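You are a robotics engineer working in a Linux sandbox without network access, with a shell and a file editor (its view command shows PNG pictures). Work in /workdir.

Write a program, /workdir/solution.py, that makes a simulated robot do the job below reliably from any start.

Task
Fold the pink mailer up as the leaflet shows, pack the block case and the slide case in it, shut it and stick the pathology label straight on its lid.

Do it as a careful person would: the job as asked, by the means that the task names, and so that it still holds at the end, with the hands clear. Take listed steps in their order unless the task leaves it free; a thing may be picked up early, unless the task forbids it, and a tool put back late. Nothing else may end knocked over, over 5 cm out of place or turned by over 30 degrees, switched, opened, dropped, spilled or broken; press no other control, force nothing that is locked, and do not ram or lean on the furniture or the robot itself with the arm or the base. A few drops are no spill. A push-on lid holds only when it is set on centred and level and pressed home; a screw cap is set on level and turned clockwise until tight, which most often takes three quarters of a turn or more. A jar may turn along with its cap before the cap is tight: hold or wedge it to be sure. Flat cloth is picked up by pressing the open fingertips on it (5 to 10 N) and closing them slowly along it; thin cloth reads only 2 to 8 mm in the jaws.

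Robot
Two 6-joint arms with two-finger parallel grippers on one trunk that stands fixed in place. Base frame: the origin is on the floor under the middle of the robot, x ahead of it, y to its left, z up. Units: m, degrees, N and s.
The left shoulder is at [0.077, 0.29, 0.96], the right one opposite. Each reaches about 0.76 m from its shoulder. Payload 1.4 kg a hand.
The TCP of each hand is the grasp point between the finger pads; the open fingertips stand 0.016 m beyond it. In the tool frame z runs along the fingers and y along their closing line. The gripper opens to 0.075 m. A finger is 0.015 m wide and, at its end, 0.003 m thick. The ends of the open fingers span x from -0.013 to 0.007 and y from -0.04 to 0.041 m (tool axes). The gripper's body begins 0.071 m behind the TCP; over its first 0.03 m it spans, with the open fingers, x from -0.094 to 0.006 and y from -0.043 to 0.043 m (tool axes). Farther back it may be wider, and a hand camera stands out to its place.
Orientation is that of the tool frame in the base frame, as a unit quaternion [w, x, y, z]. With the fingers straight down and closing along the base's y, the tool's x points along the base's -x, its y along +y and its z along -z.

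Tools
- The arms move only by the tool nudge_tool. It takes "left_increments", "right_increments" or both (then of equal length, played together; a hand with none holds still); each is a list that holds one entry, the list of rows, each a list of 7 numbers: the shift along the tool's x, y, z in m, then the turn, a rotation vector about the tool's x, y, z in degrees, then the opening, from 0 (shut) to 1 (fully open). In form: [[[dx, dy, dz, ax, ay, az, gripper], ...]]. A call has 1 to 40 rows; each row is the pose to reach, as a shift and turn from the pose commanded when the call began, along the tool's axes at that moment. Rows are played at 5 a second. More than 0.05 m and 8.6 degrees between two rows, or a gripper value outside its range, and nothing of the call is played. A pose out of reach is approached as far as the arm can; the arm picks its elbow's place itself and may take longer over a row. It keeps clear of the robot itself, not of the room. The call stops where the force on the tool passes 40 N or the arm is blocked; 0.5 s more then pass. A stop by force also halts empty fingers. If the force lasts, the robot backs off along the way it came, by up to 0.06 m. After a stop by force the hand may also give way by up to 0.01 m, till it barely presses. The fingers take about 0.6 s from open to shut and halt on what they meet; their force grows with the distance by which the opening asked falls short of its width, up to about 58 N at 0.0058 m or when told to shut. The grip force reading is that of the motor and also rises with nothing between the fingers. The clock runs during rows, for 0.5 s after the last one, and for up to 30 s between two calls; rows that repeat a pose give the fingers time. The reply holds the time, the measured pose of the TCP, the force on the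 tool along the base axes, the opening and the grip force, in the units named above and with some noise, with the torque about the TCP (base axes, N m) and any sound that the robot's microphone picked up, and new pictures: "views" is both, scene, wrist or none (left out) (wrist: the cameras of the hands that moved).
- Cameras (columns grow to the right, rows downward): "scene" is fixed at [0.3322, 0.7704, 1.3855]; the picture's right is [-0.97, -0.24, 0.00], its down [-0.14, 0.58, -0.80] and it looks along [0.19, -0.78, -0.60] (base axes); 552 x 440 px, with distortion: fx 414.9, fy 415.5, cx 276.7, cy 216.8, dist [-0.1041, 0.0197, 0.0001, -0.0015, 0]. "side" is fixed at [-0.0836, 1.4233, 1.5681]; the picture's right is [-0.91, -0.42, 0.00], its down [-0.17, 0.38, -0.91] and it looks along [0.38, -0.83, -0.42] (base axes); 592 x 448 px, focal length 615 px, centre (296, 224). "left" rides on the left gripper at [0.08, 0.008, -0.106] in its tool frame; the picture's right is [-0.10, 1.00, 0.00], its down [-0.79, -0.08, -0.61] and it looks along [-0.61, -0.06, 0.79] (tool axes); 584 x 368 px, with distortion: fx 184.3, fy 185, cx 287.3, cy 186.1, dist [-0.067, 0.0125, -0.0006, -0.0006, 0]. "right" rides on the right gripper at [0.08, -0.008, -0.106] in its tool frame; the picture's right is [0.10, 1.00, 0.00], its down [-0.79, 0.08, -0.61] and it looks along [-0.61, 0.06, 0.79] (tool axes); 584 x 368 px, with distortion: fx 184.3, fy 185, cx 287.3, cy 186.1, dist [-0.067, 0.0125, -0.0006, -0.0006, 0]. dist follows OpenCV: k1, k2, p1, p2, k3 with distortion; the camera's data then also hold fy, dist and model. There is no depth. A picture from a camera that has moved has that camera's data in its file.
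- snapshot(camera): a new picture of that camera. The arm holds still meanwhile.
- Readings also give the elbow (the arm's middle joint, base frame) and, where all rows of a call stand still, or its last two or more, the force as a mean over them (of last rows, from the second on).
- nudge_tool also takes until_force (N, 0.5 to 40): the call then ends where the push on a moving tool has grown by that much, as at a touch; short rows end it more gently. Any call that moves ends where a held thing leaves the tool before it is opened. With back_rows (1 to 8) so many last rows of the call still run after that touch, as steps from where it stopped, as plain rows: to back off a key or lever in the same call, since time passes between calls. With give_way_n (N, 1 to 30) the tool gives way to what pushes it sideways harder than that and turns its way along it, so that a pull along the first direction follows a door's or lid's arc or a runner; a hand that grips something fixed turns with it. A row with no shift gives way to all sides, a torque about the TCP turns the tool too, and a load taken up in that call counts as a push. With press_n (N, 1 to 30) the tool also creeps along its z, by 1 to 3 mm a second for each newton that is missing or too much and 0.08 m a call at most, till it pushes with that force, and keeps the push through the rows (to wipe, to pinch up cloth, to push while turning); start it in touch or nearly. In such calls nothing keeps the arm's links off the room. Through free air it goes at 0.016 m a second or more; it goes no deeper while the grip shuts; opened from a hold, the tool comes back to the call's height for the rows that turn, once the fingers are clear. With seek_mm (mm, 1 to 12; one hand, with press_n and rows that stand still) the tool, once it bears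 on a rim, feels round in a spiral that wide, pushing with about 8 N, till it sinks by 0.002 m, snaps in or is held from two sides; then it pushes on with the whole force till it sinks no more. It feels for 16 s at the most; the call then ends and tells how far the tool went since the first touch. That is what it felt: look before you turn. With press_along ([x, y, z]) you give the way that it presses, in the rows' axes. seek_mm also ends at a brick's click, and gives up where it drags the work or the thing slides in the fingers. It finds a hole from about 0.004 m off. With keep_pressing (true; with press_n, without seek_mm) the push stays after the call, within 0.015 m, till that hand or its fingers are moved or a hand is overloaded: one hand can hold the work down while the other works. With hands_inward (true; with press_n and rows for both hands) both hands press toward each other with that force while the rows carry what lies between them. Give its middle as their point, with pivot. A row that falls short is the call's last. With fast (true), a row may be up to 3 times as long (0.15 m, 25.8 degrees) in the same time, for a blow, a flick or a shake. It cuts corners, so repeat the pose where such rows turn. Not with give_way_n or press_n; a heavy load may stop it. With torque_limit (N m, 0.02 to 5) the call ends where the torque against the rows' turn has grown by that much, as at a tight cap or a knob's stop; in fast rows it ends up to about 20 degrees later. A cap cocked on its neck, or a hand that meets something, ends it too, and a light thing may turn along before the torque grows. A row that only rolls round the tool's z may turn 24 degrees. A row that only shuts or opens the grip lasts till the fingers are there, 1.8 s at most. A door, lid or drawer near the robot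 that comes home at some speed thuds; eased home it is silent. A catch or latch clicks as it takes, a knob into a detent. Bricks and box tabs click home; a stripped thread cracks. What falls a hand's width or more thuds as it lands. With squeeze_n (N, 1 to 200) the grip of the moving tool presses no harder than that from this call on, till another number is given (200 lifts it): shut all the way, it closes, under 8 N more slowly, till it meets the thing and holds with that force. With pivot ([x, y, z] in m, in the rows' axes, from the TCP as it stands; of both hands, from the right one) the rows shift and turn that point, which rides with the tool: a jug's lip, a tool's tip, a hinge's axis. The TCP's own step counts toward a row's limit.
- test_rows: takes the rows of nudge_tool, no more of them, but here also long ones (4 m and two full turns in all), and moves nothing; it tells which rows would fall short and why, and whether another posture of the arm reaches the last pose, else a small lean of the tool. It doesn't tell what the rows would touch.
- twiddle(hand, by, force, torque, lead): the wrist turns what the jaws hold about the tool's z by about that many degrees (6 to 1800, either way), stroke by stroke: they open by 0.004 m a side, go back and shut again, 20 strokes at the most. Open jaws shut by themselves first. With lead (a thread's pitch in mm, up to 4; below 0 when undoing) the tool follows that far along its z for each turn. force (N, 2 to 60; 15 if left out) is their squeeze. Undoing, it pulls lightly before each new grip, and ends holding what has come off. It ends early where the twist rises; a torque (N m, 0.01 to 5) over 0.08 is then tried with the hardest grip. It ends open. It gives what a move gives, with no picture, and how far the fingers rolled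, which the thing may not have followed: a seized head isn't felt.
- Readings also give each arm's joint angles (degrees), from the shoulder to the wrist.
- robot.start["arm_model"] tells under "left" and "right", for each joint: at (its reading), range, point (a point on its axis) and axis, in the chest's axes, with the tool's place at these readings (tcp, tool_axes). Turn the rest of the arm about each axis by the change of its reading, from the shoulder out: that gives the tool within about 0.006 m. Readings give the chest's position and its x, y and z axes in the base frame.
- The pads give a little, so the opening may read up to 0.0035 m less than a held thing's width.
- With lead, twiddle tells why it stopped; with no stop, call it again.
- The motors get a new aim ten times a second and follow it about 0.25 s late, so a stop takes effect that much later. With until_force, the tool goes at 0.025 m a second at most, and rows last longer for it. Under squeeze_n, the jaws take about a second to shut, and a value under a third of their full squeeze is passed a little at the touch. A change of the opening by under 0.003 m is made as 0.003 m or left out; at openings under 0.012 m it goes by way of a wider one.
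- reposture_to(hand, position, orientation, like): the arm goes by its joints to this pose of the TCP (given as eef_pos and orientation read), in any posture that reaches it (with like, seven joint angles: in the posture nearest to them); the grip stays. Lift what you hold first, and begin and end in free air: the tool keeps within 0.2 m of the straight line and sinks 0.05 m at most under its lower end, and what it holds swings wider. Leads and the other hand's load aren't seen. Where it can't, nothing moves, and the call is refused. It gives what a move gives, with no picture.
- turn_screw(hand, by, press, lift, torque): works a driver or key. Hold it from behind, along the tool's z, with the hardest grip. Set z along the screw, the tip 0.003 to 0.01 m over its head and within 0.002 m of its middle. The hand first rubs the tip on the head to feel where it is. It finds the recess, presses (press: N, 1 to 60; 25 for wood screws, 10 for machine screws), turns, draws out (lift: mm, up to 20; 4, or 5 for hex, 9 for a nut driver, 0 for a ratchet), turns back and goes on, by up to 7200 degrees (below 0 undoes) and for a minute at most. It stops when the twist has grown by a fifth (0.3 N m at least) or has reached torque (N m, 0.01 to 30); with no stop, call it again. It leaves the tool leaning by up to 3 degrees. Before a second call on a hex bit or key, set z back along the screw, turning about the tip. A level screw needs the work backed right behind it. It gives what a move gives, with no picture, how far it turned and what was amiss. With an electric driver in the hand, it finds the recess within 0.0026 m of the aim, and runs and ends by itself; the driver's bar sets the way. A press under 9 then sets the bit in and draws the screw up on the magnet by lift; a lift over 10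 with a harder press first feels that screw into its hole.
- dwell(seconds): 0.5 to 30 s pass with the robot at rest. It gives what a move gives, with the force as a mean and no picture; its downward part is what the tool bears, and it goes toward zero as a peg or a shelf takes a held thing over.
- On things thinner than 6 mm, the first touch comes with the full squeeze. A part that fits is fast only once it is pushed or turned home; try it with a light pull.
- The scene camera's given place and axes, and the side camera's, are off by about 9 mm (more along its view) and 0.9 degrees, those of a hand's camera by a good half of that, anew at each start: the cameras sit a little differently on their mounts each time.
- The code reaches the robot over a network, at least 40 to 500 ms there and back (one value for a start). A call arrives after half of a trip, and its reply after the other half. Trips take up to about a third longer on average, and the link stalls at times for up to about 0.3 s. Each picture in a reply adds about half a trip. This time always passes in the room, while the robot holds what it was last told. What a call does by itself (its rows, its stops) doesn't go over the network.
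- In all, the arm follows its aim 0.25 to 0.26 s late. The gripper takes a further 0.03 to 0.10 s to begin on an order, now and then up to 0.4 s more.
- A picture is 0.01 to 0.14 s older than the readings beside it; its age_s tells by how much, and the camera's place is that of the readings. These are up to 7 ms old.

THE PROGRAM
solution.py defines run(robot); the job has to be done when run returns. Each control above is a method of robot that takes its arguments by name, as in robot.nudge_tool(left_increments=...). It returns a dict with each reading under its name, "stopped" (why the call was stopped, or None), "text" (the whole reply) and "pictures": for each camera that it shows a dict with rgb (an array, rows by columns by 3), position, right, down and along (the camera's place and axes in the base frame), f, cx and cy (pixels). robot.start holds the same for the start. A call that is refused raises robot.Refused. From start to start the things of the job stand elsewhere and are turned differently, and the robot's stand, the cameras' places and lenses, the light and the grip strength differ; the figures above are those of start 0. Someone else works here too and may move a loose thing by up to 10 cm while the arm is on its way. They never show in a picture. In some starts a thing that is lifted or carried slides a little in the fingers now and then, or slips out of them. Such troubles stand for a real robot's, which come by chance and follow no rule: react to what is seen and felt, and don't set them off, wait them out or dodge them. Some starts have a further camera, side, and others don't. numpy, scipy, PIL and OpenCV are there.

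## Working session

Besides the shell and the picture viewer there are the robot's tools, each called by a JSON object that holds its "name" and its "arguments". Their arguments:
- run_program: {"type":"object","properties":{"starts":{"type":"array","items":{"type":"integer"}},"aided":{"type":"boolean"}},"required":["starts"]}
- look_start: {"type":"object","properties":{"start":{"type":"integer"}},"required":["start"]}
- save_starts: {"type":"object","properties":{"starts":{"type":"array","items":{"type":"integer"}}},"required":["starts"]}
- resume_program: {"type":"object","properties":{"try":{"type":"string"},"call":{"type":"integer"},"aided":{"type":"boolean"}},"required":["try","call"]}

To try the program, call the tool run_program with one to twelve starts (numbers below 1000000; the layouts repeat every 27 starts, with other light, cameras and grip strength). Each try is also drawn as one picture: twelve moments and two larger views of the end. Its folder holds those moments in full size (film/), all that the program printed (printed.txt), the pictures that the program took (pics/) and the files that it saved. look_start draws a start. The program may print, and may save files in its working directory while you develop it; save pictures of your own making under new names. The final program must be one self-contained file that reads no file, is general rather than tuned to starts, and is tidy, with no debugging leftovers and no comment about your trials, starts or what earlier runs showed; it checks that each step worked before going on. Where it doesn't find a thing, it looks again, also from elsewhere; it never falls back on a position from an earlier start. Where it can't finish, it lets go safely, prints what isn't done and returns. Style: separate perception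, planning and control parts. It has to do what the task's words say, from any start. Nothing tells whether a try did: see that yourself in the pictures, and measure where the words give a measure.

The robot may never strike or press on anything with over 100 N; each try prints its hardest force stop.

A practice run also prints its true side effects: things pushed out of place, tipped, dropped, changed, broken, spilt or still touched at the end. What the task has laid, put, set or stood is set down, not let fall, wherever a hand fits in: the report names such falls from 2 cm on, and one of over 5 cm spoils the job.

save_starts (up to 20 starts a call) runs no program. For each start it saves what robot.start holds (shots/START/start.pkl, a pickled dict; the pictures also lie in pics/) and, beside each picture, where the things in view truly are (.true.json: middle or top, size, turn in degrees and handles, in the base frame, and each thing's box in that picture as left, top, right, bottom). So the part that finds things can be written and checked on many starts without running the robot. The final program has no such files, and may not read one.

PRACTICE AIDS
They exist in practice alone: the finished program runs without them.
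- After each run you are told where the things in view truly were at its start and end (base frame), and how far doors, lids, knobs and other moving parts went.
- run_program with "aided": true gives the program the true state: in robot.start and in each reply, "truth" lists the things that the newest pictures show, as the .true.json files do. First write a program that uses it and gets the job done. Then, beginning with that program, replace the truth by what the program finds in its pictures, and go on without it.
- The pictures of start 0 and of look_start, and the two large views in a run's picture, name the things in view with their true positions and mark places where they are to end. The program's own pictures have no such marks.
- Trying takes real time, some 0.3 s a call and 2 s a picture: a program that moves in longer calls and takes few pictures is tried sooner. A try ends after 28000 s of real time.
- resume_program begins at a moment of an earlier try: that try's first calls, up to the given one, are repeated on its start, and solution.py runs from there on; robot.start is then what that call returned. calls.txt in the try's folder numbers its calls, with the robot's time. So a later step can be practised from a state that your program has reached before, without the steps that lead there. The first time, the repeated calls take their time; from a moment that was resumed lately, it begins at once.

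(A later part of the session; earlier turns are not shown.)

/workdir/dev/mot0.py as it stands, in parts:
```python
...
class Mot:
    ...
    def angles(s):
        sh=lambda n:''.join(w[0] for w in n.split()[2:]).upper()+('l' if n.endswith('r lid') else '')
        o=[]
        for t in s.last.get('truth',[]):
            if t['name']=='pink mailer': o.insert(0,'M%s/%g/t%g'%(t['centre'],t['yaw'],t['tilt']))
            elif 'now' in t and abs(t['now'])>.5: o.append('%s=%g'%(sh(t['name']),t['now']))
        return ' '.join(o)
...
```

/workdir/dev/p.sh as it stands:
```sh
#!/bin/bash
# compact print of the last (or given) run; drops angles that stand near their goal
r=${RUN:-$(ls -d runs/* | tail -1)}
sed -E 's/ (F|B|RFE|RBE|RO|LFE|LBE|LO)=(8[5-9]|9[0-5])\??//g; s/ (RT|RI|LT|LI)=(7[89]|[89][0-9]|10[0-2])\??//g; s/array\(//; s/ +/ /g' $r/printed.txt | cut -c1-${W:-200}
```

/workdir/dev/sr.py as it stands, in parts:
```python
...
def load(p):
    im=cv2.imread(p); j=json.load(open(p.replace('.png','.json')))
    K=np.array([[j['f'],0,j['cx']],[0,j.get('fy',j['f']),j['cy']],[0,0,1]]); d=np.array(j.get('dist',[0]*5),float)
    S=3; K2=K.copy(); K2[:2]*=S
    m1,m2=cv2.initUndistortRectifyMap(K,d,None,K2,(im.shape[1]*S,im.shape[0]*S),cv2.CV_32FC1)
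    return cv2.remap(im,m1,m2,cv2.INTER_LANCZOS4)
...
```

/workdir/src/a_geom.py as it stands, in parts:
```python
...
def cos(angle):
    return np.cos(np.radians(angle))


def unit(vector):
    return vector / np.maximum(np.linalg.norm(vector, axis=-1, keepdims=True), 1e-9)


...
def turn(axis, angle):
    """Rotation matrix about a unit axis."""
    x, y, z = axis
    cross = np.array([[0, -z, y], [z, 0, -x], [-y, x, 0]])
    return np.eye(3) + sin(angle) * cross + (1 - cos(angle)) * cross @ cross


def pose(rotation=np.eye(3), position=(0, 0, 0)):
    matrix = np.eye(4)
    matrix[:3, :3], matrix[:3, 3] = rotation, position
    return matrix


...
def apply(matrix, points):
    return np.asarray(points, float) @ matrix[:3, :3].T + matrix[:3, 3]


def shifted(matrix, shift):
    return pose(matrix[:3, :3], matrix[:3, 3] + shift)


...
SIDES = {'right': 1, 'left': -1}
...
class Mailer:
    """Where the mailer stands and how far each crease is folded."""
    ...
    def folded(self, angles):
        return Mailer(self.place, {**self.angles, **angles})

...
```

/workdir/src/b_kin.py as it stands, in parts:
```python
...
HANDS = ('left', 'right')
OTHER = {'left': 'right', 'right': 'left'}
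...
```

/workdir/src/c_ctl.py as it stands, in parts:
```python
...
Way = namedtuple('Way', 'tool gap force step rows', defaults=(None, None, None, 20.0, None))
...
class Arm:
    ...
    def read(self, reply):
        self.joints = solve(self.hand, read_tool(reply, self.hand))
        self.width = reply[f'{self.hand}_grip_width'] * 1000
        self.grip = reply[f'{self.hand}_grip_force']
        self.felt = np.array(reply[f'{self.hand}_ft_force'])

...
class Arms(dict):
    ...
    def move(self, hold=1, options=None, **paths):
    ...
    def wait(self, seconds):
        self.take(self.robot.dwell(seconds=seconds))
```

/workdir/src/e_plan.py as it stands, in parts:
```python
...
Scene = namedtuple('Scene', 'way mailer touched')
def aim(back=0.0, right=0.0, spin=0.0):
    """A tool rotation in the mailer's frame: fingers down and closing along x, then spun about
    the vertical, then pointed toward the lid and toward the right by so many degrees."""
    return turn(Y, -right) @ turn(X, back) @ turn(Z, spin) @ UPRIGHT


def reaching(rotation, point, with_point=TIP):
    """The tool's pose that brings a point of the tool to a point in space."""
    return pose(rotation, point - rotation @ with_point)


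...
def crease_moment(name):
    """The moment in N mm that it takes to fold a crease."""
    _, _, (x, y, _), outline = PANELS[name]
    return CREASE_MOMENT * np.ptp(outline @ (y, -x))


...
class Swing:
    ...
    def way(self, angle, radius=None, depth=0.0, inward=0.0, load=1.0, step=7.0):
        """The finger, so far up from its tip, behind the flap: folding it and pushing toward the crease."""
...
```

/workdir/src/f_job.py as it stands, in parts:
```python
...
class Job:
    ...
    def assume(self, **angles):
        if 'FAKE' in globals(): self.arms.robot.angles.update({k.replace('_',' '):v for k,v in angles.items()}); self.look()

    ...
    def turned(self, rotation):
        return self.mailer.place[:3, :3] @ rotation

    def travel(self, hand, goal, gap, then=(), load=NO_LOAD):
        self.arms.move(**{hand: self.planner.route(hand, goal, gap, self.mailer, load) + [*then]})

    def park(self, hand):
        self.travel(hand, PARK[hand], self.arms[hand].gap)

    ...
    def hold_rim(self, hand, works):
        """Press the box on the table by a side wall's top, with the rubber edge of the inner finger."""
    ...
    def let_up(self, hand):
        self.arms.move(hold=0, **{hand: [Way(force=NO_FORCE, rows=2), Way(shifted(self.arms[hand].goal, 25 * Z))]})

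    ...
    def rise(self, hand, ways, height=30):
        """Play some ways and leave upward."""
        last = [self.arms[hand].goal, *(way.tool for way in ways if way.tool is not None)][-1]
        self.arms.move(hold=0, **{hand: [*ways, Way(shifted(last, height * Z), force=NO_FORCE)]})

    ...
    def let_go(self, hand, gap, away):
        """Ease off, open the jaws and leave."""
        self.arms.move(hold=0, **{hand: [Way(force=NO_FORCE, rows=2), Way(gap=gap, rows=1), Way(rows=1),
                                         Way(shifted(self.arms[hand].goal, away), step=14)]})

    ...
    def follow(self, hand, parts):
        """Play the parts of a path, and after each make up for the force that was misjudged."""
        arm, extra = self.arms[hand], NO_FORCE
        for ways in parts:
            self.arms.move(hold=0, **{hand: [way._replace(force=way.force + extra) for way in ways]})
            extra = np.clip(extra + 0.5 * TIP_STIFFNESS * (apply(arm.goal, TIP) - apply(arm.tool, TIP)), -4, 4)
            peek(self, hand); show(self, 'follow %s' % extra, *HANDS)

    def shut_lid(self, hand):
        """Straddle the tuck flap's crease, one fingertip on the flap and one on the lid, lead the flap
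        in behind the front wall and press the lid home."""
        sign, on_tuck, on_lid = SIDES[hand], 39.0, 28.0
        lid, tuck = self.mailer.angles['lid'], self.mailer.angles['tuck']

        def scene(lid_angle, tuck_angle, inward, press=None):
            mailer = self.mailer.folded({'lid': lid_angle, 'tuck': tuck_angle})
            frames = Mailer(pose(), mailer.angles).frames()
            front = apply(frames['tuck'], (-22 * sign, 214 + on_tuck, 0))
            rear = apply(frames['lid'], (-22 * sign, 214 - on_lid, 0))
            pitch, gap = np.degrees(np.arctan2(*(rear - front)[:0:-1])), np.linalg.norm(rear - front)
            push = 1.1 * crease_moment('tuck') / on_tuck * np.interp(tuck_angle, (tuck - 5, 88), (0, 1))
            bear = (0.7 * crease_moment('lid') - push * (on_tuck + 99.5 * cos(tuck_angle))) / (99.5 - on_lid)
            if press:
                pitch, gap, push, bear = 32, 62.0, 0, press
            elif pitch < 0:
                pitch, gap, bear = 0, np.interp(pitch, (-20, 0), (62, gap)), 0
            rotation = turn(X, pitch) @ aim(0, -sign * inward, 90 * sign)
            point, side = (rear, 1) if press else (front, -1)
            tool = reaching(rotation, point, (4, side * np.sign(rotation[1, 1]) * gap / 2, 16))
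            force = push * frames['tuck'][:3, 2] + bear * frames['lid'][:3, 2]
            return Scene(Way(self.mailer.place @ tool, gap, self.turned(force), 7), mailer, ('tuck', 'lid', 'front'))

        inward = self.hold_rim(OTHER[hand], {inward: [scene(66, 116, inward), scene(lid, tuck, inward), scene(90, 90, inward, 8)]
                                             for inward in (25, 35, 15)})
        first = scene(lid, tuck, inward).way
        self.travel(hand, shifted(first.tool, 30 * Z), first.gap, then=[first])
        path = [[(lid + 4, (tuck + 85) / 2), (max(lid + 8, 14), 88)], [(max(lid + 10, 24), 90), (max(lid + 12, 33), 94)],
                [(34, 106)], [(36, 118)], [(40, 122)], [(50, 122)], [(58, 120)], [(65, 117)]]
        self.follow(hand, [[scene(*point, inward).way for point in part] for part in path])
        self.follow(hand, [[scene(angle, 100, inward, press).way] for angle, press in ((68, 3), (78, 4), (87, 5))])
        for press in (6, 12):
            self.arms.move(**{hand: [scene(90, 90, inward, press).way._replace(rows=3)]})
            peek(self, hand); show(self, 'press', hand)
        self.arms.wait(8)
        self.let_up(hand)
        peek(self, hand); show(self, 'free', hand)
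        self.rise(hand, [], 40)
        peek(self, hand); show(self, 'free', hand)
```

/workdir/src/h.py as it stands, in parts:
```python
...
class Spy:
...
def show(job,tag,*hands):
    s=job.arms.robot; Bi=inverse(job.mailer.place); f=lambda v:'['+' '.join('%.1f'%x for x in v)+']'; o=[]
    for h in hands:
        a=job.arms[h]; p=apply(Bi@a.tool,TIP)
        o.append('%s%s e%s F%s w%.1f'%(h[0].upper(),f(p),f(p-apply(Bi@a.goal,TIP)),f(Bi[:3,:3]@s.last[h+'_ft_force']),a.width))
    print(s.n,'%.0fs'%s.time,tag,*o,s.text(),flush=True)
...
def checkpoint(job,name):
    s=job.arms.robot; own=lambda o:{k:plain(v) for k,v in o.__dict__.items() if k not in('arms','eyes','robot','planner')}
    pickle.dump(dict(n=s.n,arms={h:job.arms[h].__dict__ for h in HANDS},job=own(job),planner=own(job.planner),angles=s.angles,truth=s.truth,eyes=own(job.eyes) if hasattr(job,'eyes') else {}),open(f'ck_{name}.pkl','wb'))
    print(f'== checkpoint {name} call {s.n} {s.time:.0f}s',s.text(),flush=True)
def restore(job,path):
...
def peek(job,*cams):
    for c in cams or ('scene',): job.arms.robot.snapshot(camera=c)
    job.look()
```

View /workdir/v/a.png

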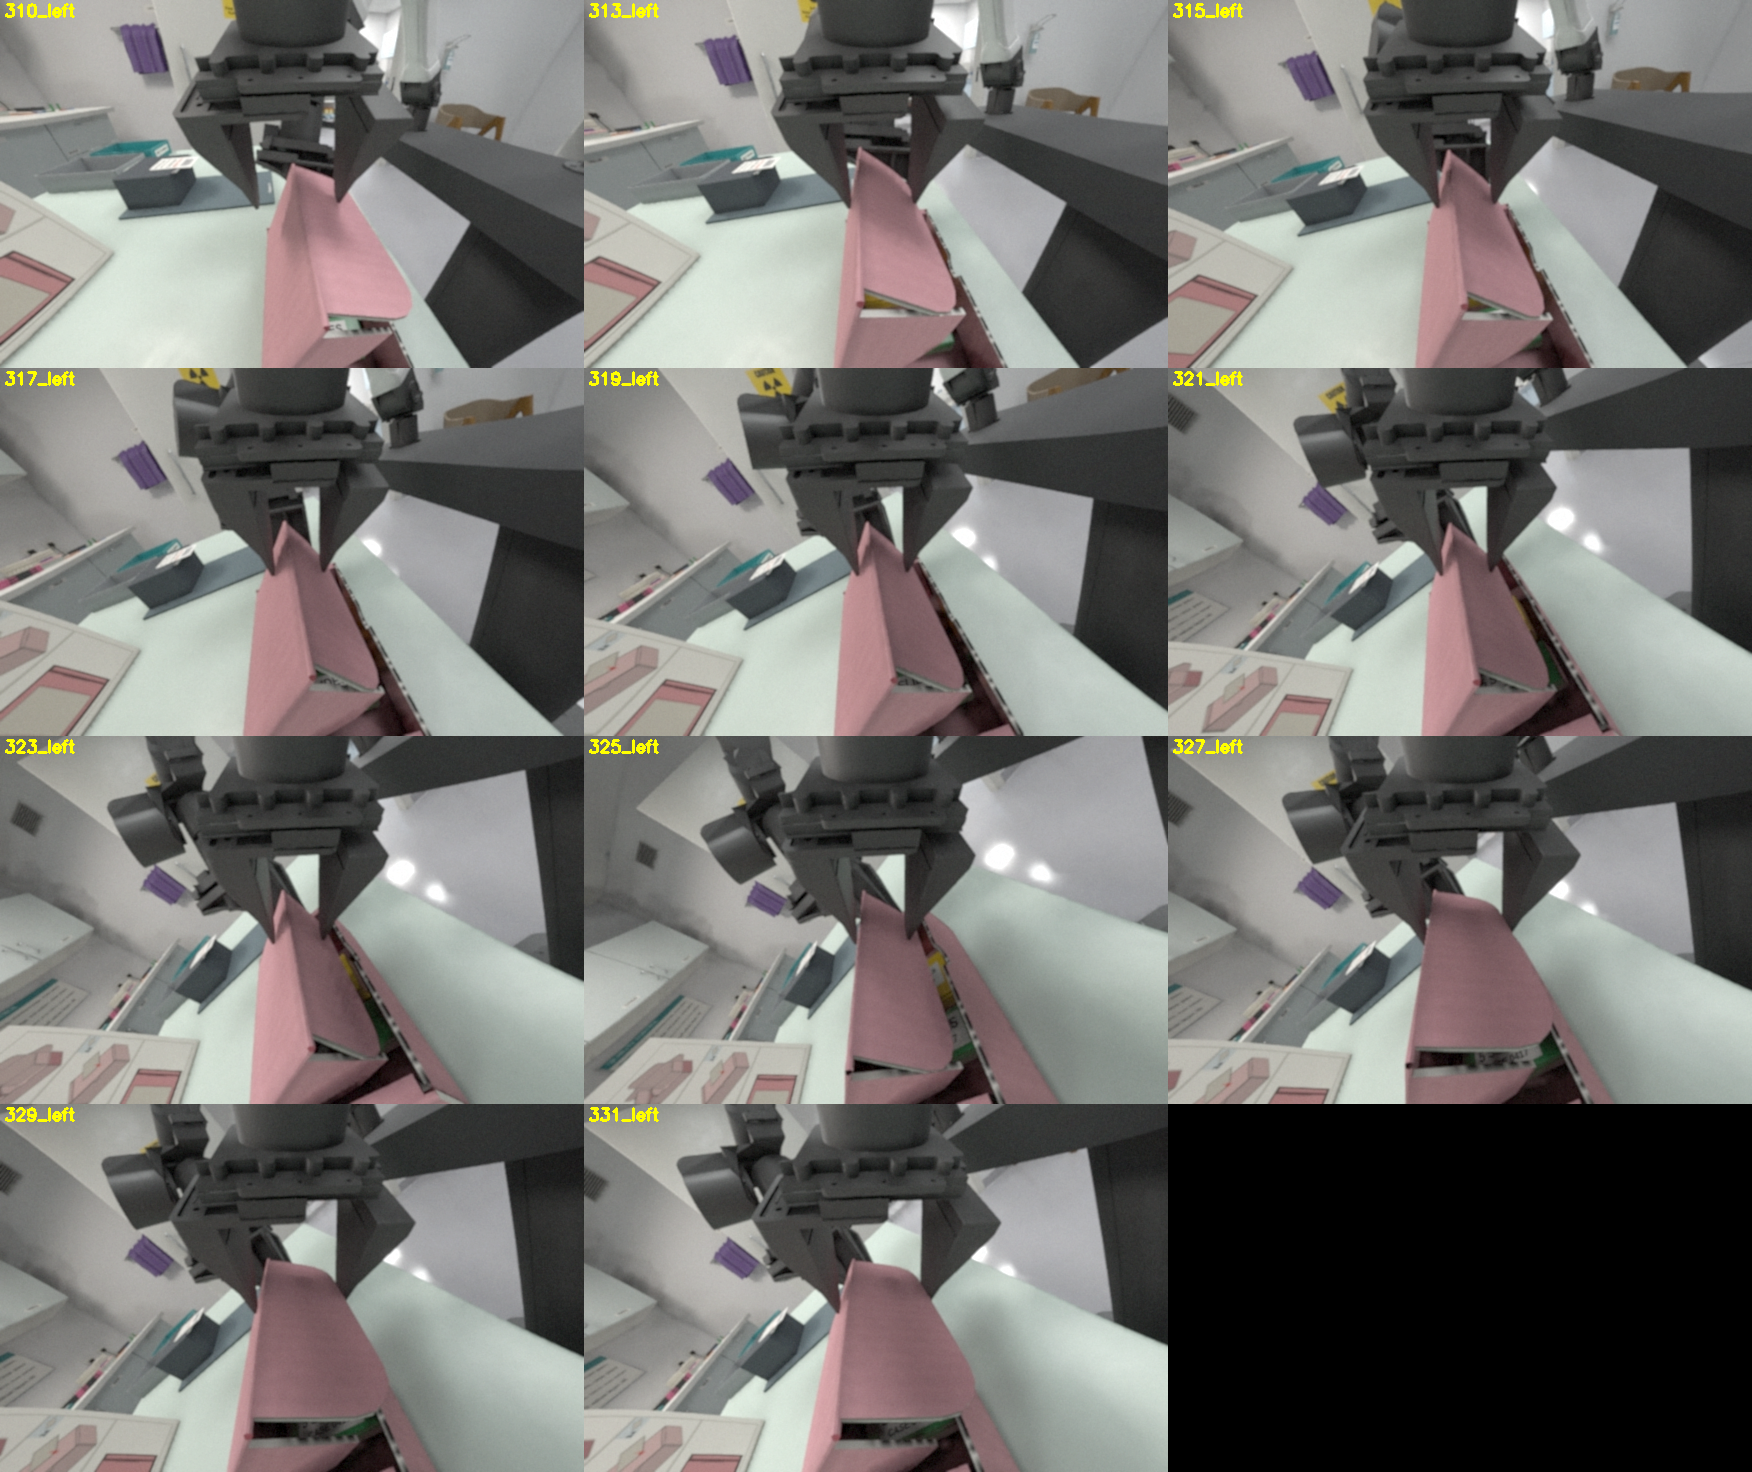

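```bash
cd /workdir && python3 - <<'E'
s=open('src/f_job.py').read()
i=s.index("    def shut_lid(self, hand):")
s=s[:i]+'''    def shut_lid(self, hand):
        """Straddle the tuck flap's crease, one fingertip on the flap and one on the lid, lead the flap
        in behind the front wall and press the lid home."""
        sign, on_tuck, on_lid = SIDES[hand], 36.0, 30.0
        lid, tuck = self.mailer.angles['lid'], self.mailer.angles['tuck']

        def contacts(lid_angle, tuck_angle):
            mailer = self.mailer.folded({'lid': lid_angle, 'tuck': tuck_angle})
            frames = Mailer(pose(), mailer.angles).frames()
            return (mailer, apply(frames['tuck'], (-22 * sign, 214 + on_tuck, 0)), frames['tuck'][:3, 2],
                    apply(frames['lid'], (-22 * sign, 214 - on_lid, 0)), frames['lid'][:3, 2])

        def scene(mailer, point, side, pitch, gap, inward, force):
            rotation = turn(X, pitch) @ aim(0, -sign * inward, 90 * sign)
            tool = reaching(rotation, point, (4, side * np.sign(rotation[1, 1]) * gap / 2, 16))
            return Scene(Way(self.mailer.place @ tool, gap, self.turned(force), 7), mailer, ('tuck', 'lid', 'front'))

        def leading(lid_angle, tuck_angle, inward):
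            mailer, front, into_tuck, rear, into_lid = contacts(lid_angle, tuck_angle)
            pitch, gap = np.degrees(np.arctan2(*(rear - front)[:0:-1])), np.linalg.norm(rear - front)
            push = (crease_moment('tuck') / on_tuck * np.interp(tuck_angle, (tuck - 5, 88), (0, 1))
                    * np.interp(lid_angle, (30, 50), (1, 0.4)))
            bear = (0.8 * crease_moment('lid') - push * (on_tuck + 99.5 * cos(tuck_angle))) / (99.5 - on_lid)
            if pitch < 0:
                pitch, gap, bear = 0, np.interp(pitch, (-20, 0), (62, gap)), 0
            return scene(mailer, front, -1, pitch, gap, inward, push * into_tuck + bear * into_lid)

        def pressing(lid_angle, pitch, gap, force, inward):
            mailer, _, _, rear, into_lid = contacts(lid_angle, 95)
            return scene(mailer, rear, 1, pitch, gap, inward, force * unit(into_lid - Z))

        inward = self.hold_rim(OTHER[hand], {
            inward: [leading(64, 116, inward), leading(lid, tuck, inward), pressing(90, 12, 62, 8, inward)]
            for inward in (25, 35, 15)})
        first = leading(lid, tuck, inward).way
        self.travel(hand, shifted(first.tool, 30 * Z), first.gap, then=[first])
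        path = [[(lid + 4, (tuck + 85) / 2), (max(lid + 8, 14), 88)], [(max(lid + 10, 24), 92), (max(lid + 12, 30), 102)],
                [(34, 116)], [(46, 117)], [(57, 117)], [(65, 117)]]
        self.follow(hand, [[leading(*point, inward).way for point in part] for part in path])
        for point in ((69, 30, 40, 6), (76, 20, 54, 7), (84, 12, 62, 8), (90, 12, 62, 8)):
            self.arms.move(hold=0, **{hand: [pressing(*point, inward).way]})
            peek(self, hand); show(self, 'press', *HANDS)
        self.let_go(OTHER[hand], 30, -35 * self.arms[OTHER[hand]].goal[:3, 2])
        self.arms.move(**{hand: [pressing(90, 12, 62, 15, inward).way._replace(rows=3)]})
        peek(self, hand); show(self, 'press', hand)
        self.arms.wait(8)
        self.let_up(hand)
        peek(self, hand); show(self, 'free', hand)
        self.rise(hand, [], 40)
        peek(self, hand); show(self, 'free', hand)
'''
open('src/f_job.py','w').write(s)
E
cat > dev/m1.py <<'E'
def run(robot):
    job=Job(Spy(robot)); restore(job,'049_start20/ck_lwing'); A=job.arms
    job.let_go('right',24,50*Z); job.park('right')
    job.shut_lid('left'); job.assume(lid=90,tuck=90)
    A.wait(10); peek(job,'left'); show(job,'later'); checkpoint(job,'shut')
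E
./mk dev/m1.py && timeout 200 python3 dev/fake.py 20 | cut -c1-150 | tail -22
```

```text
   choose 20 [25] (0, array([107.,  69.,  20., 110.,  39.,  78., 236., 238.,  39.]))
245 15s rim R[88.4 -20.6 56.2] e[0.0 -0.0 0.0] F[0.4 0.4 0.0] w24.0 M(409 66 2|-92 t0) F=90 B=89 Tk=44? RFE=90 RBE=89? RO=90 RT=84 RI=95 RW=95? LFE=90
246 17s rim R[88.4 -20.6 59.2] e[0.0 -0.0 0.0] F[0.4 0.4 0.0] w24.0 M(409 66 2|-92 t0) F=90 B=89 Tk=44? RFE=90 RBE=89? RO=90 RT=84 RI=95 RW=95? LFE=90
249 27s follow [ 0. -0.  0.] L[24.3 25.3 157.0] e[-0.0 -0.0 0.0] F[-1.1 -0.3 0.4] w62.0 R[88.4 -20.6 59.2] e[0.0 -0.0 0.0] F[0.4 0.4 0.0] w24.0 M(409 
251 29s follow [ 0. -0.  0.] L[24.3 -0.2 130.0] e[-0.0 -0.0 0.0] F[-1.1 -0.3 0.4] w47.5 R[88.4 -20.6 59.2] e[0.0 -0.0 0.0] F[0.4 0.4 0.0] w24.0 M(409 
253 30s follow [ 0. -0.  0.] L[24.3 -3.1 121.7] e[-0.0 -0.0 -0.0] F[-1.1 -0.3 0.4] w37.9 R[88.4 -20.6 59.2] e[0.0 -0.0 0.0] F[0.4 0.4 0.0] w24.0 M(409
255 31s follow [ 0. -0.  0.] L[24.3 -13.5 108.8] e[-0.0 -0.0 -0.0] F[-1.1 -0.3 0.4] w37.4 R[88.4 -20.6 59.2] e[0.0 -0.0 0.0] F[0.4 0.4 0.0] w24.0 M(40
257 32s follow [ 0. -0.  0.] L[24.3 -20.7 95.4] e[0.0 -0.0 -0.0] F[-1.1 -0.3 0.4] w37.4 R[88.4 -20.6 59.2] e[0.0 -0.0 0.0] F[0.4 0.4 0.0] w24.0 M(409 
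259 34s follow [ 0. -0.  0.] L[24.3 -24.3 84.9] e[0.0 0.0 0.0] F[-1.1 -0.3 0.4] w37.4 R[88.4 -20.6 59.2] e[0.0 -0.0 0.0] F[0.4 0.4 0.0] w24.0 M(409 66
261 35s press L[24.3 -29.3 82.7] e[-0.0 0.0 -0.0] F[-1.1 -0.3 0.4] w40.0 R[88.4 -20.6 59.2] e[0.0 -0.0 0.0] F[0.4 0.4 0.0] w24.0 M(409 66 2|-92 t0) F=
263 36s press L[24.3 -40.0 75.6] e[0.0 -0.0 -0.0] F[-1.1 -0.3 0.4] w54.0 R[88.4 -20.6 59.2] e[0.0 -0.0 0.0] F[0.4 0.4 0.0] w24.0 M(409 66 2|-92 t0) F=
265 37s press L[24.3 -46.9 68.9] e[-0.0 -0.0 0.0] F[-1.1 -0.3 0.4] w62.0 R[88.4 -20.6 59.2] e[0.0 -0.0 0.0] F[0.4 0.4 0.0] w24.0 M(409 66 2|-92 t0) F=
267 38s press L[24.3 -47.5 61.7] e[-0.0 -0.0 0.0] F[-1.1 -0.3 0.4] w62.0 R[88.4 -20.6 59.2] e[0.0 -0.0 0.0] F[0.4 0.4 0.0] w24.0 M(409 66 2|-92 t0) F=
270 42s press L[24.3 -47.5 61.7] e[-0.0 -0.0 -0.0] F[-1.1 -0.3 0.4] w62.0 M(409 66 2|-92 t0) F=90 B=89 Tk=44? RFE=90 RBE=89? RO=90 RT=84 RI=95 RW=95? 
273 52s free L[24.3 -47.5 86.7] e[0.0 0.0 0.0] F[-1.1 -0.3 0.4] w62.0 M(409 66 2|-92 t0) F=90 B=89 Tk=44? RFE=90 RBE=89? RO=90 RT=84 RI=95 RW=95? LFE=
275 53s free L[24.3 -47.5 126.7] e[-0.0 0.0 -0.0] F[-1.1 -0.3 0.4] w62.0 M(409 66 2|-92 t0) F=90 B=89 Tk=44? RFE=90 RBE=89? RO=90 RT=84 RI=95 RW=95? L
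277 63s later M(409 66 2|-92 t0) F=90 B=89 Lid=90? Tk=90? RFE=90 RBE=89? RO=90 RT=84 RI=95 RW=95? LFE=90 LBE=90 LO=90 LT=79 LI=100 LW=101?
== checkpoint shut call 277 63s M(409 66 2|-92 t0) F=90 B=89 Lid=90? Tk=90? RFE=90 RBE=89? RO=90 RT=84 RI=95 RW=95? LFE=90 LBE=90 LO=90 LT=79 LI=100 L
```

{"name": "resume_program", "arguments": {"try": "049_start20", "call": 241, "aided": true}}

```text
start 20: the program ran to its end; ended at 671 s after 39 calls; force stops 0; side effects: none; picture: runs/052_start20/film.png
truly, at the start (base frame, m): pink mailer middle [0.389, 0.033, 0.741], turned -87.0 degrees; block case middle [0.563, -0.236, 0.758], turned -87.0 degrees; pink mailer inside top [0.393, 0.034, 0.743], turned -87.0 degrees; slide case middle [0.491, -0.24, 0.757], turned -87.0 degrees; pathology label middle [0.664, -0.231, 0.823], turned -87.0 degrees; pink mailer front wall middle [0.306, 0.029, 0.741], turned to 0.0 degrees (shut 90.0, open 0.0); pink mailer left front ear middle [0.303, 0.132, 0.741], turned to -0.0 degrees (shut 90.0, open 0.0); pink mailer right front ear middle [0.312, -0.073, 0.741], turned to -0.0 degrees (shut 90.0, open 0.0); pink mailer left outer wall middle [0.384, 0.148, 0.741], turned to -0.0 degrees (shut 90.0, open 0.0); pink mailer right outer wall middle [0.395, -0.081, 0.741], turned to -0.0 degrees (shut 90.0, open 0.0); pink mailer right inner wall middle [0.398, -0.15, 0.741], turned to -0.0 degrees (shut 90.0, open 0.0); pink mailer left wall top middle [0.382, 0.183, 0.741], turned to -0.0 degrees (shut 90.0, open 0.0); pink mailer right wall top middle [0.396, -0.116, 0.741], turned to -0.0 degrees (shut 90.0, open 0.0); pink mailer back wall middle [0.472, 0.037, 0.741], turned to -0.0 degrees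 (shut 90.0, open 0.0); pink mailer left inner wall middle [0.38, 0.217, 0.741], turned to -0.0 degrees (shut 90.0, open 0.0); pink mailer left back ear middle [0.466, 0.14, 0.741], turned to 0.0 degrees (shut 90.0, open 0.0)
truly, at the end (base frame, m): pathology label middle [0.664, -0.231, 0.823], turned -87.0 degrees; pink mailer right wall top middle [0.406, -0.015, 0.804], turned to 94.8 degrees (shut 90.0, open 0.0); pink mailer right outer wall middle [0.406, -0.018, 0.773], turned to 89.6 degrees (shut 90.0, open 0.0); pink mailer right lid wing middle [0.408, -0.005, 0.779], turned to 95.1 degrees (shut 90.0, open 0.0); pink mailer right inner wall middle [0.406, -0.011, 0.773], turned to 84.5 degrees (shut 90.0, open 0.0); pink mailer lid middle [0.408, 0.065, 0.802], turned to 91.5 degrees (shut 90.0, open 0.0); pink mailer front wall middle [0.356, 0.066, 0.773], turned to 89.2 degrees (shut 90.0, open 0.0); pink mailer tuck flap middle [0.359, 0.066, 0.772], turned to 88.1 degrees (shut 90.0, open 0.0); pink mailer left wall top middle [0.409, 0.145, 0.805], turned to 79.3 degrees (shut 90.0, open 0.0); pink mailer left lid wing middle [0.41, 0.133, 0.78], turned to 100.9 degrees (shut 90.0, open 0.0); pink mailer back wall middle [0.459, 0.064, 0.773], turned to 91.2 degrees (shut 90.0, open 0.0); pink mailer left inner wall middle [0.409, 0.141, 0.775], turned to 99.9 degrees (shut 90.0, open 0.0); pink mailer left outer wall middle [0.409, 0.149, 0.773], turned to 89.7 degrees (shut 90.0, open 0.0); dispatch board middle [0.613, -0.233, 0.744], turned -87.0 degrees; label feeder middle [0.704, -0.229, 0.785], turned -87.0 degrees
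truly, parts that move: pink mailer front wall turns from 90 (shut) to 0 (open) degrees: 0 at the start, 0 to 89.5 on the way, 89.2 at the end; pink mailer left front ear turns from 90 (shut) to 0 (open) degrees: -0 at the start, -0 to 89.5 on the way, 89.5 at the end; pink mailer right front ear turns from 90 (shut) to 0 (open) degrees: -0 at the start, -0 to 89.4 on the way, 89.4 at the end; pink mailer left outer wall turns from 90 (shut) to 0 (open) degrees: -0 at the start, -0 to 89.7 on the way, 89.7 at the end; pink mailer right outer wall turns from 90 (shut) to 0 (open) degrees: -0 at the start, -0 to 89.8 on the way, 89.6 at the end; pink mailer right inner wall turns from 90 (shut) to 0 (open) degrees: -0 at the start, -0 to 95.3 on the way, 84.5 at the end; pink mailer left wall top turns from 90 (shut) to 0 (open) degrees: -0 at the start, -0 to 79.3 on the way, 79.3 at the end; pink mailer right wall top turns from 90 (shut) to 0 (open) degrees: -0 at the start, -0 to 94.9 on the way, 94.8 at the end
=100? LW=101
260 633s follow [ 0.7 -1.   1. ] L[21.6 -27.7 90.4] e[-1.3 -7.6 -4.9] F[1.2 1.4 1.7] w35.5 R[93.4 -27.6 49.3] e[6.3 -6.5 -9.9] F[-0.4 1.3 18.5] w25.7 M(408 65 1|-91 t0) F=90 B=91 Lid=61 Tk=111 RFE=89? RBE=89? RO=90 RT=95 RI=84 RW=95 LFE=90 LBE=90? LO=90? LT=79 LI=100? LW=101
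262 634s follow [ 1.5 -1.2  1.8] L[20.8 -30.9 77.8] e[-2.0 -7.2 -7.1] F[-0.9 -2.6 3.1] w36.2 R[93.4 -27.6 49.3] e[6.3 -6.5 -9.9] F[-1.4 0.7 17.1] w25.7 M(408 65 1|-91 t0) F=90 B=91 Lid=71 Tk=110 RFE=89? RBE=89? RO=90 RT=95 RI=84 RW=95 LFE=90 LBE=90? LO=90? LT=79 LI=100? LW=101
264 636s press L[21.0 -34.2 75.3] e[-3.2 -2.4 -5.7] F[-0.3 0.6 4.7] w39.0 R[93.4 -27.7 49.3] e[6.3 -6.6 -9.9] F[-1.0 1.7 18.5] w25.7 M(408 65 1|-91 t0) F=89 B=91 Lid=73 Tk=102 RFE=89? RBE=89? RO=90 RT=95 RI=84 RW=95 LFE=90 LBE=90? LO=90? LT=79 LI=100? LW=101
266 638s press L[21.3 -31.2 74.4] e[-2.9 11.4 1.0] F[-0.4 1.9 6.4] w54.0 R[93.6 -27.8 49.2] e[6.6 -6.7 -10.0] F[-1.8 0.7 18.7] w25.7 M(408 65 2|-91 t0) F=87 B=91 Lid=70 Tk=102 RFE=89 RBE=89? RO=90 RT=95 RI=84 RW=95 LFE=90? LBE=90? LO=90? LT=79 LI=100? LW=101
268 640s press L[14.5 -50.1 55.5] e[-9.7 -1.0 -11.3] F[-1.0 1.4 2.8] w62.5 R[93.7 -28.1 49.0] e[6.7 -6.9 -10.2] F[-2.1 0.9 18.3] w25.7 M(408 65 1|-91 t0) F=89 B=91? Lid=91 Tk=88 RFE=89? RBE=89? RO=90 RT=95 RI=84 RW=95 LFE=90 LBE=90? LO=90? LT=79 LI=100 LW=101
270 642s press L[15.7 -51.6 54.8] e[-8.5 -2.0 -4.7] F[-2.5 -0.9 11.9] w62.5 R[93.8 -28.1 48.9] e[6.8 -6.9 -10.3] F[-1.7 1.8 16.9] w25.7 M(408 65 1|-91 t0) F=89 B=91? Lid=92 Tk=88 RFE=89? RBE=89? RO=90 RT=95 RI=84 RW=95 LFE=90 LBE=90? LO=90? LT=79 LI=100 LW=101
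273 646s press L[14.1 -52.4 53.4] e[-10.2 -2.9 -6.1] F[-1.3 -2.2 18.0] w62.5 M(408 65 1|-91 t0) F=89 B=91? Lid=92 Tk=88 RFE=89? RBE=89? RO=90 RT=95 RI=84 RW=95 LFE=90 LBE=90? LO=90? LT=79 LI=100 LW=101
276 657s free L[27.3 -44.9 89.0] e[3.1 4.7 4.5] F[-0.3 -0.0 -0.4] w62.5 M(408 65 2|-91 t0) F=89 B=91 Lid=92 Tk=88 RFE=89? RBE=89? RO=90 RT=95 RI=84 RW=95 LFE=90? LBE=90? LO=90? LT=79 LI=100 LW=101
278 659s free L[24.5 -45.8 126.3] e[0.2 3.7 1.8] F[-0.3 -0.2 0.2] w62.5 M(408 65 2|-91 t0) F=89 B=91 Lid=92 Tk=88 RFE=89? RBE=89? RO=90 RT=95 RI=84 RW=95 LFE=90? LBE=90? LO=90? LT=79 LI=100 LW=101
280 671s later M(408 65 2|-91 t0) F=89 B=91 Lid=92 Tk=88 RFE=89? RBE=89? RO=90 RT=95 RI=84 RW=95 LFE=90? LBE=90? LO=90? LT=79 LI=100 LW=101
== checkpoint shut call 280 671s M(408 65 2|-91 t0) F=89 B=91 Lid=92 Tk=88 RFE=89? RBE=89? RO=90 RT=95 RI=84 RW=95 LFE=90? LBE=90? LO=90? LT=79 LI=100 LW=101
```

```bash
cd /workdir
W=200 dev/p.sh | head -12; ls runs/052_start20/film; cp -r src /tmp/src_ctx7a
```

```text
 choose 20 [25] (0, [107., 69., 20., 110., 39., 78., 236., 238., 39.]))
248 612s rim R[90.3 -21.8 56.2] e[1.9 -1.2 0.0] F[0.6 -0.9 2.3] w24.5 M(409 66 1|-92 t0) Tk=44? RW=95 LW=101
249 614s rim R[93.9 -26.0 50.5] e[5.5 -5.4 -8.7] F[-2.9 1.2 17.1] w25.7 M(409 66 2|-92 t0) Tk=44? RW=95 LW=101
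252 624s follow [ 0.6 -0.4 0.9] L[20.5 20.7 149.1] e[-3.2 -5.2 -7.9] F[1.1 1.1 3.5] w62.0 R[93.0 -27.3 49.6] e[6.0 -6.2 -9.7] F[-0.8 1.5 18.5] w25.7 M(408 65 1|-91 t0) Lid=18 Tk=92 RW=95 LW=101
254 627s follow [-1.4 -0.5 0.1] L[21.4 17.9 137.3] e[-1.8 17.6 7.3] F[0.1 0.1 4.6] w47.5 R[93.1 -27.3 49.4] e[6.1 -6.2 -9.8] F[-0.7 1.2 18.0] w25.7 M(408 65 1|-91 t0) Lid=16 Tk=115 RW=95 LW=101
256 629s follow [-1.1 -0.6 -0.2] L[22.1 -4.9 124.1] e[-1.1 -2.3 2.4] F[0.6 -0.4 4.9] w36.0 R[93.2 -27.4 49.4] e[6.2 -6.3 -9.8] F[-1.6 1.8 18.0] w25.7 M(408 65 1|-91 t0) Lid=32 Tk=114 RW=95 LW=101
258 630s follow [-0.1 -0.9 0.4] L[21.3 -22.3 103.0] e[-1.8 -9.4 -5.7] F[0.2 1.4 1.9] w35.7 R[93.2 -27.6 49.4] e[6.2 -6.5 -9.8] F[-0.7 1.1 18.8] w25.7 M(408 65 1|-91 t0) Lid=52 Tk=110 RW=95 LW=101
260 633s follow [ 0.7 -1. 1. ] L[21.6 -27.7 90.4] e[-1.3 -7.6 -4.9] F[1.2 1.4 1.7] w35.5 R[93.4 -27.6 49.3] e[6.3 -6.5 -9.9] F[-0.4 1.3 18.5] w25.7 M(408 65 1|-91 t0) Lid=61 Tk=111 RW=95 LW=101
262 634s follow [ 1.5 -1.2 1.8] L[20.8 -30.9 77.8] e[-2.0 -7.2 -7.1] F[-0.9 -2.6 3.1] w36.2 R[93.4 -27.6 49.3] e[6.3 -6.5 -9.9] F[-1.4 0.7 17.1] w25.7 M(408 65 1|-91 t0) Lid=71 Tk=110 RW=95 LW=101
264 636s press L[21.0 -34.2 75.3] e[-3.2 -2.4 -5.7] F[-0.3 0.6 4.7] w39.0 R[93.4 -27.7 49.3] e[6.3 -6.6 -9.9] F[-1.0 1.7 18.5] w25.7 M(408 65 1|-91 t0) Lid=73 Tk=102 RW=95 LW=101
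266 638s press L[21.3 -31.2 74.4] e[-2.9 11.4 1.0] F[-0.4 1.9 6.4] w54.0 R[93.6 -27.8 49.2] e[6.6 -6.7 -10.0] F[-1.8 0.7 18.7] w25.7 M(408 65 2|-91 t0) Lid=70 Tk=102 RW=95 LW=101
268 640s press L[14.5 -50.1 55.5] e[-9.7 -1.0 -11.3] F[-1.0 1.4 2.8] w62.5 R[93.7 -28.1 49.0] e[6.7 -6.9 -10.2] F[-2.1 0.9 18.3] w25.7 M(408 65 1|-91 t0) Lid=91 Tk=88 RW=95 LW=101
00_593s.png
01_593s.png
02_625s.png
03_625s.png
04_625s.png
05_625s.png
06_658s.png
07_658s.png
08_658s.png
09_658s.png
10_671s.png
11_671s.png
```

View /workdir/runs/052_start20/film.png

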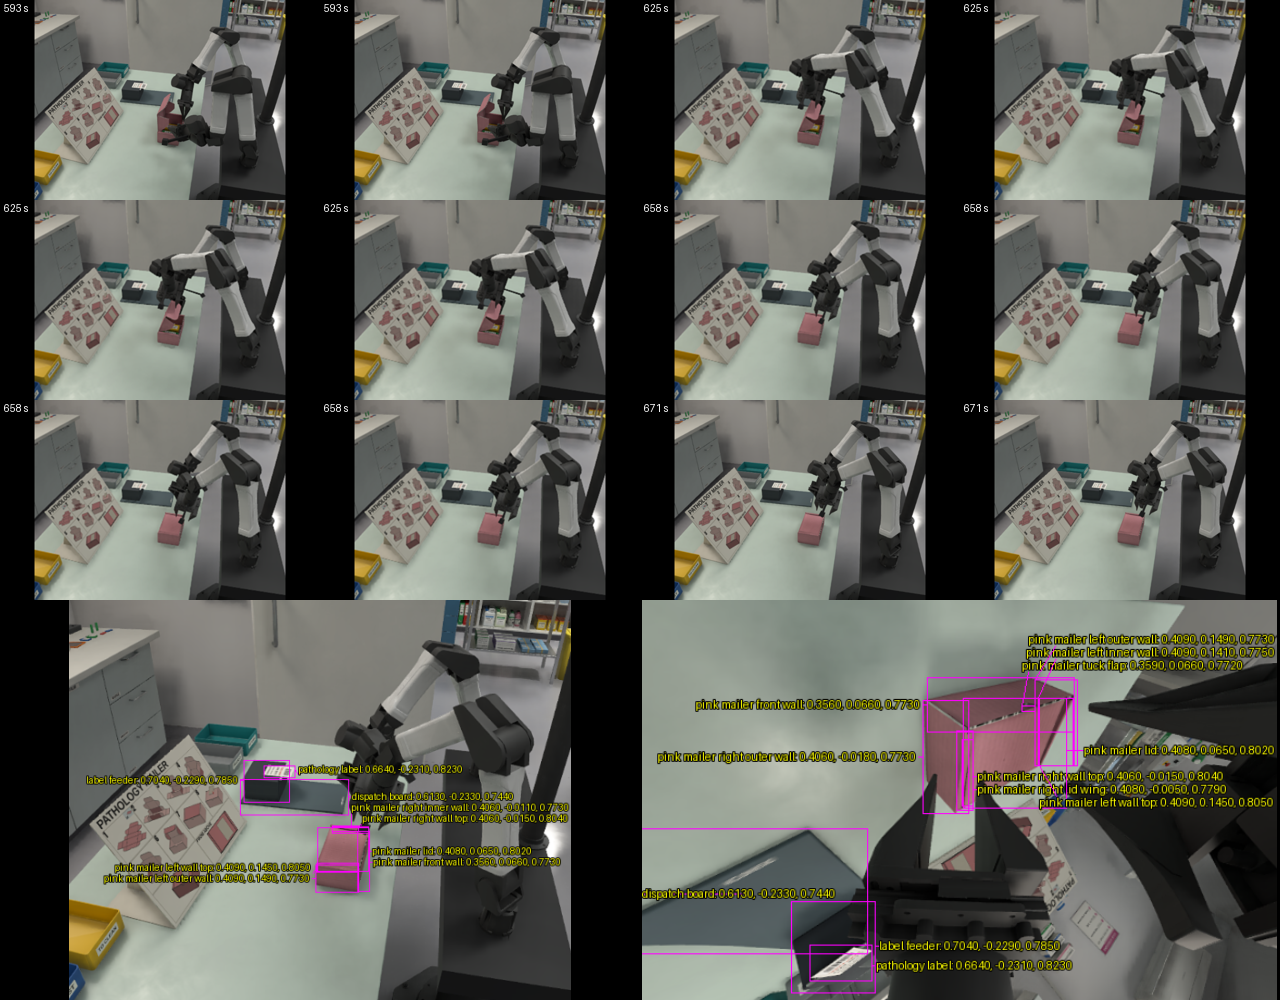

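```bash
cd /workdir && python3 - <<'E'
import pickle,cv2,numpy as np
d=pickle.load(open('runs/046_start20/data.pkl','rb'))
print(type(d),len(d)); 
x=d[0] if isinstance(d,list) else d
print(type(x), x.keys() if isinstance(x,dict) else len(x))
im=cv2.imread('v/leaflet.png'); print(im.shape)
import json,glob
for t in json.load(open('shots/20/pics/000_scene.true.json')) if glob.glob('shots/20/pics/000_scene.true.json') else []:
    if 'label' in str(t) : print(t)
E
ls runs/046_start20/pics | tail -12; ls shots/20 shots/20/pics
```

```text
<class 'list'> 5
<class 'tuple'> 3
(1150, 1500, 3)
221_scene.json
221_scene.png
223_right.json
223_right.png
225_right.json
225_right.png
227_right.json
227_right.png
229_right.json
229_right.png
231_right.json
231_right.png
shots/20:
pics
start.pkl

shots/20/pics:
000_left.json
000_left.png
000_left.true.json
000_right.json
000_right.png
000_right.true.json
000_scene.json
000_scene.png
000_scene.true.json
000_side.json
000_side.png
000_side.true.json
```

View /workdir/v/leaflet.png

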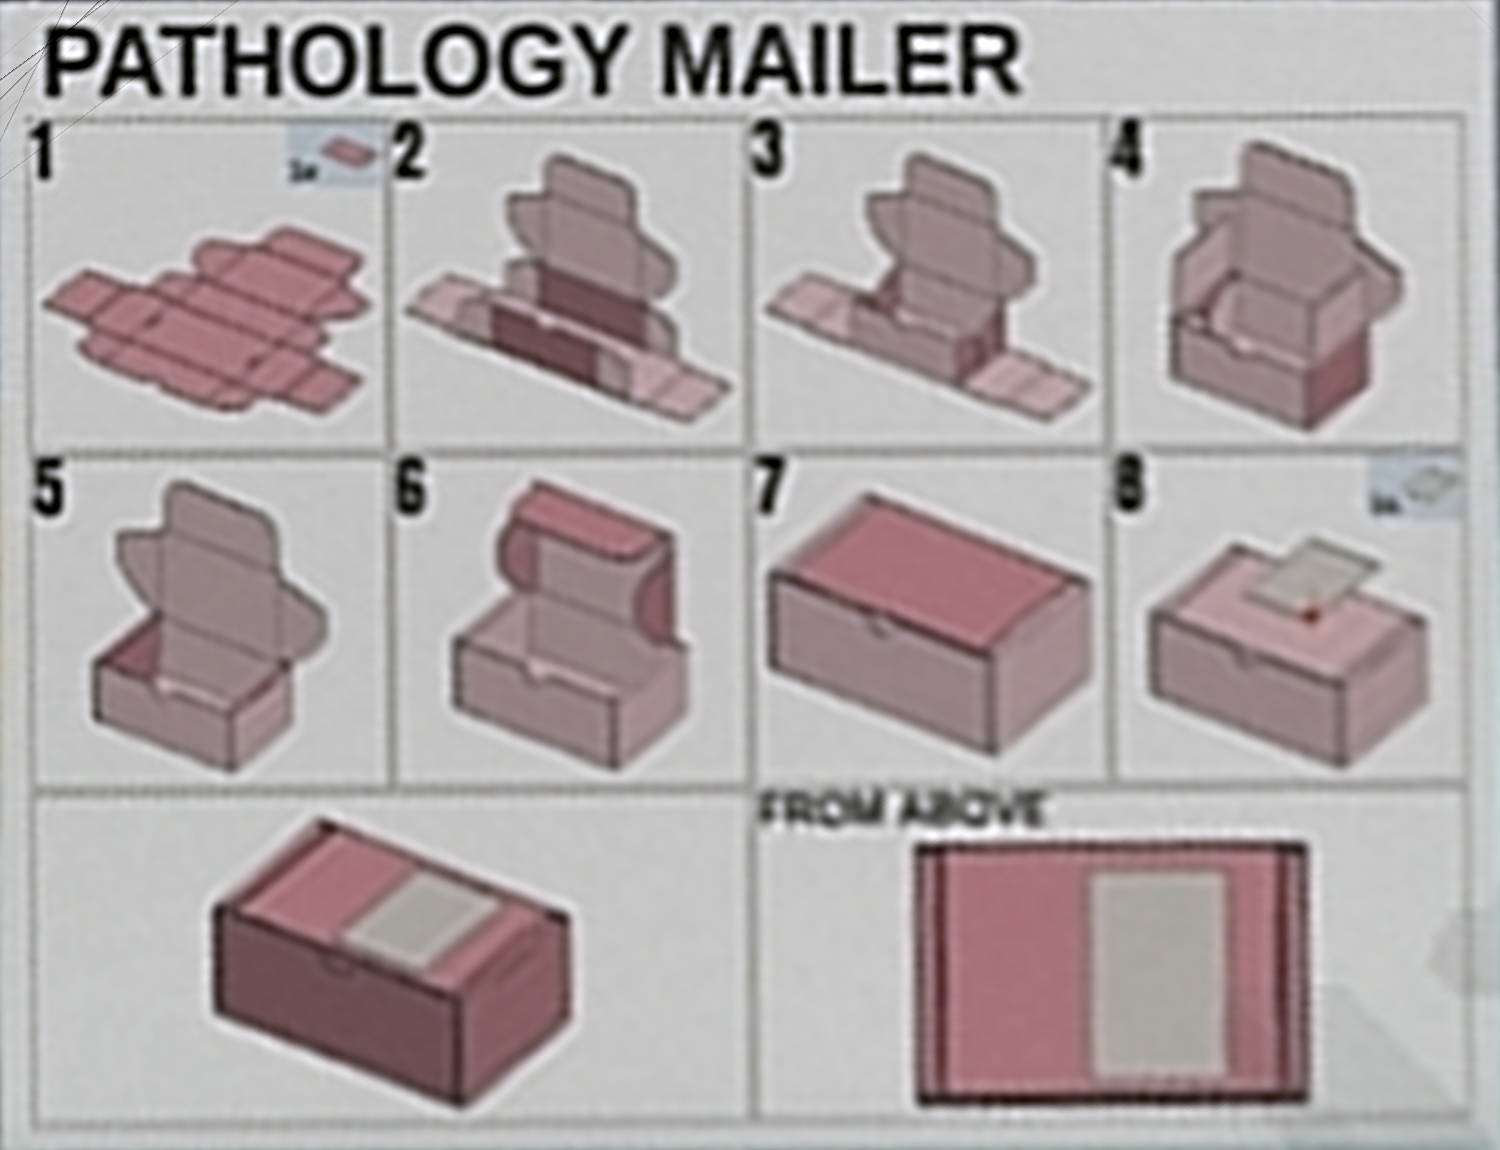

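```bash
cd /workdir && python3 - <<'E'
import cv2,numpy as np,json
ims=[]
for n in (223,225,227,229,231):
    im=cv2.imread(f'runs/046_start20/pics/{n}_right.png')[::-1,::-1]
    ims.append(cv2.resize(im,None,fx=1.4,fy=1.4,interpolation=cv2.INTER_CUBIC))
cv2.imwrite('v/a.png',np.vstack([np.hstack(ims[1:3]),np.hstack(ims[3:5])]))
d=json.load(open('shots/20/pics/000_scene.true.json'))
for t in (d if isinstance(d,list) else d['things'] if 'things' in d else d.values()):
    if 'label' in str(t) : print(t)
E
```

```text
{'name': 'pathology label', 'centre': [0.664, -0.231, 0.823], 'size': [0.06, 0.085, 0.0], 'yaw': -87.0, 'tilt': 0, 'foot_top_z': [0.822, 0.824], 'box': [214, 182, 248, 195]}
```

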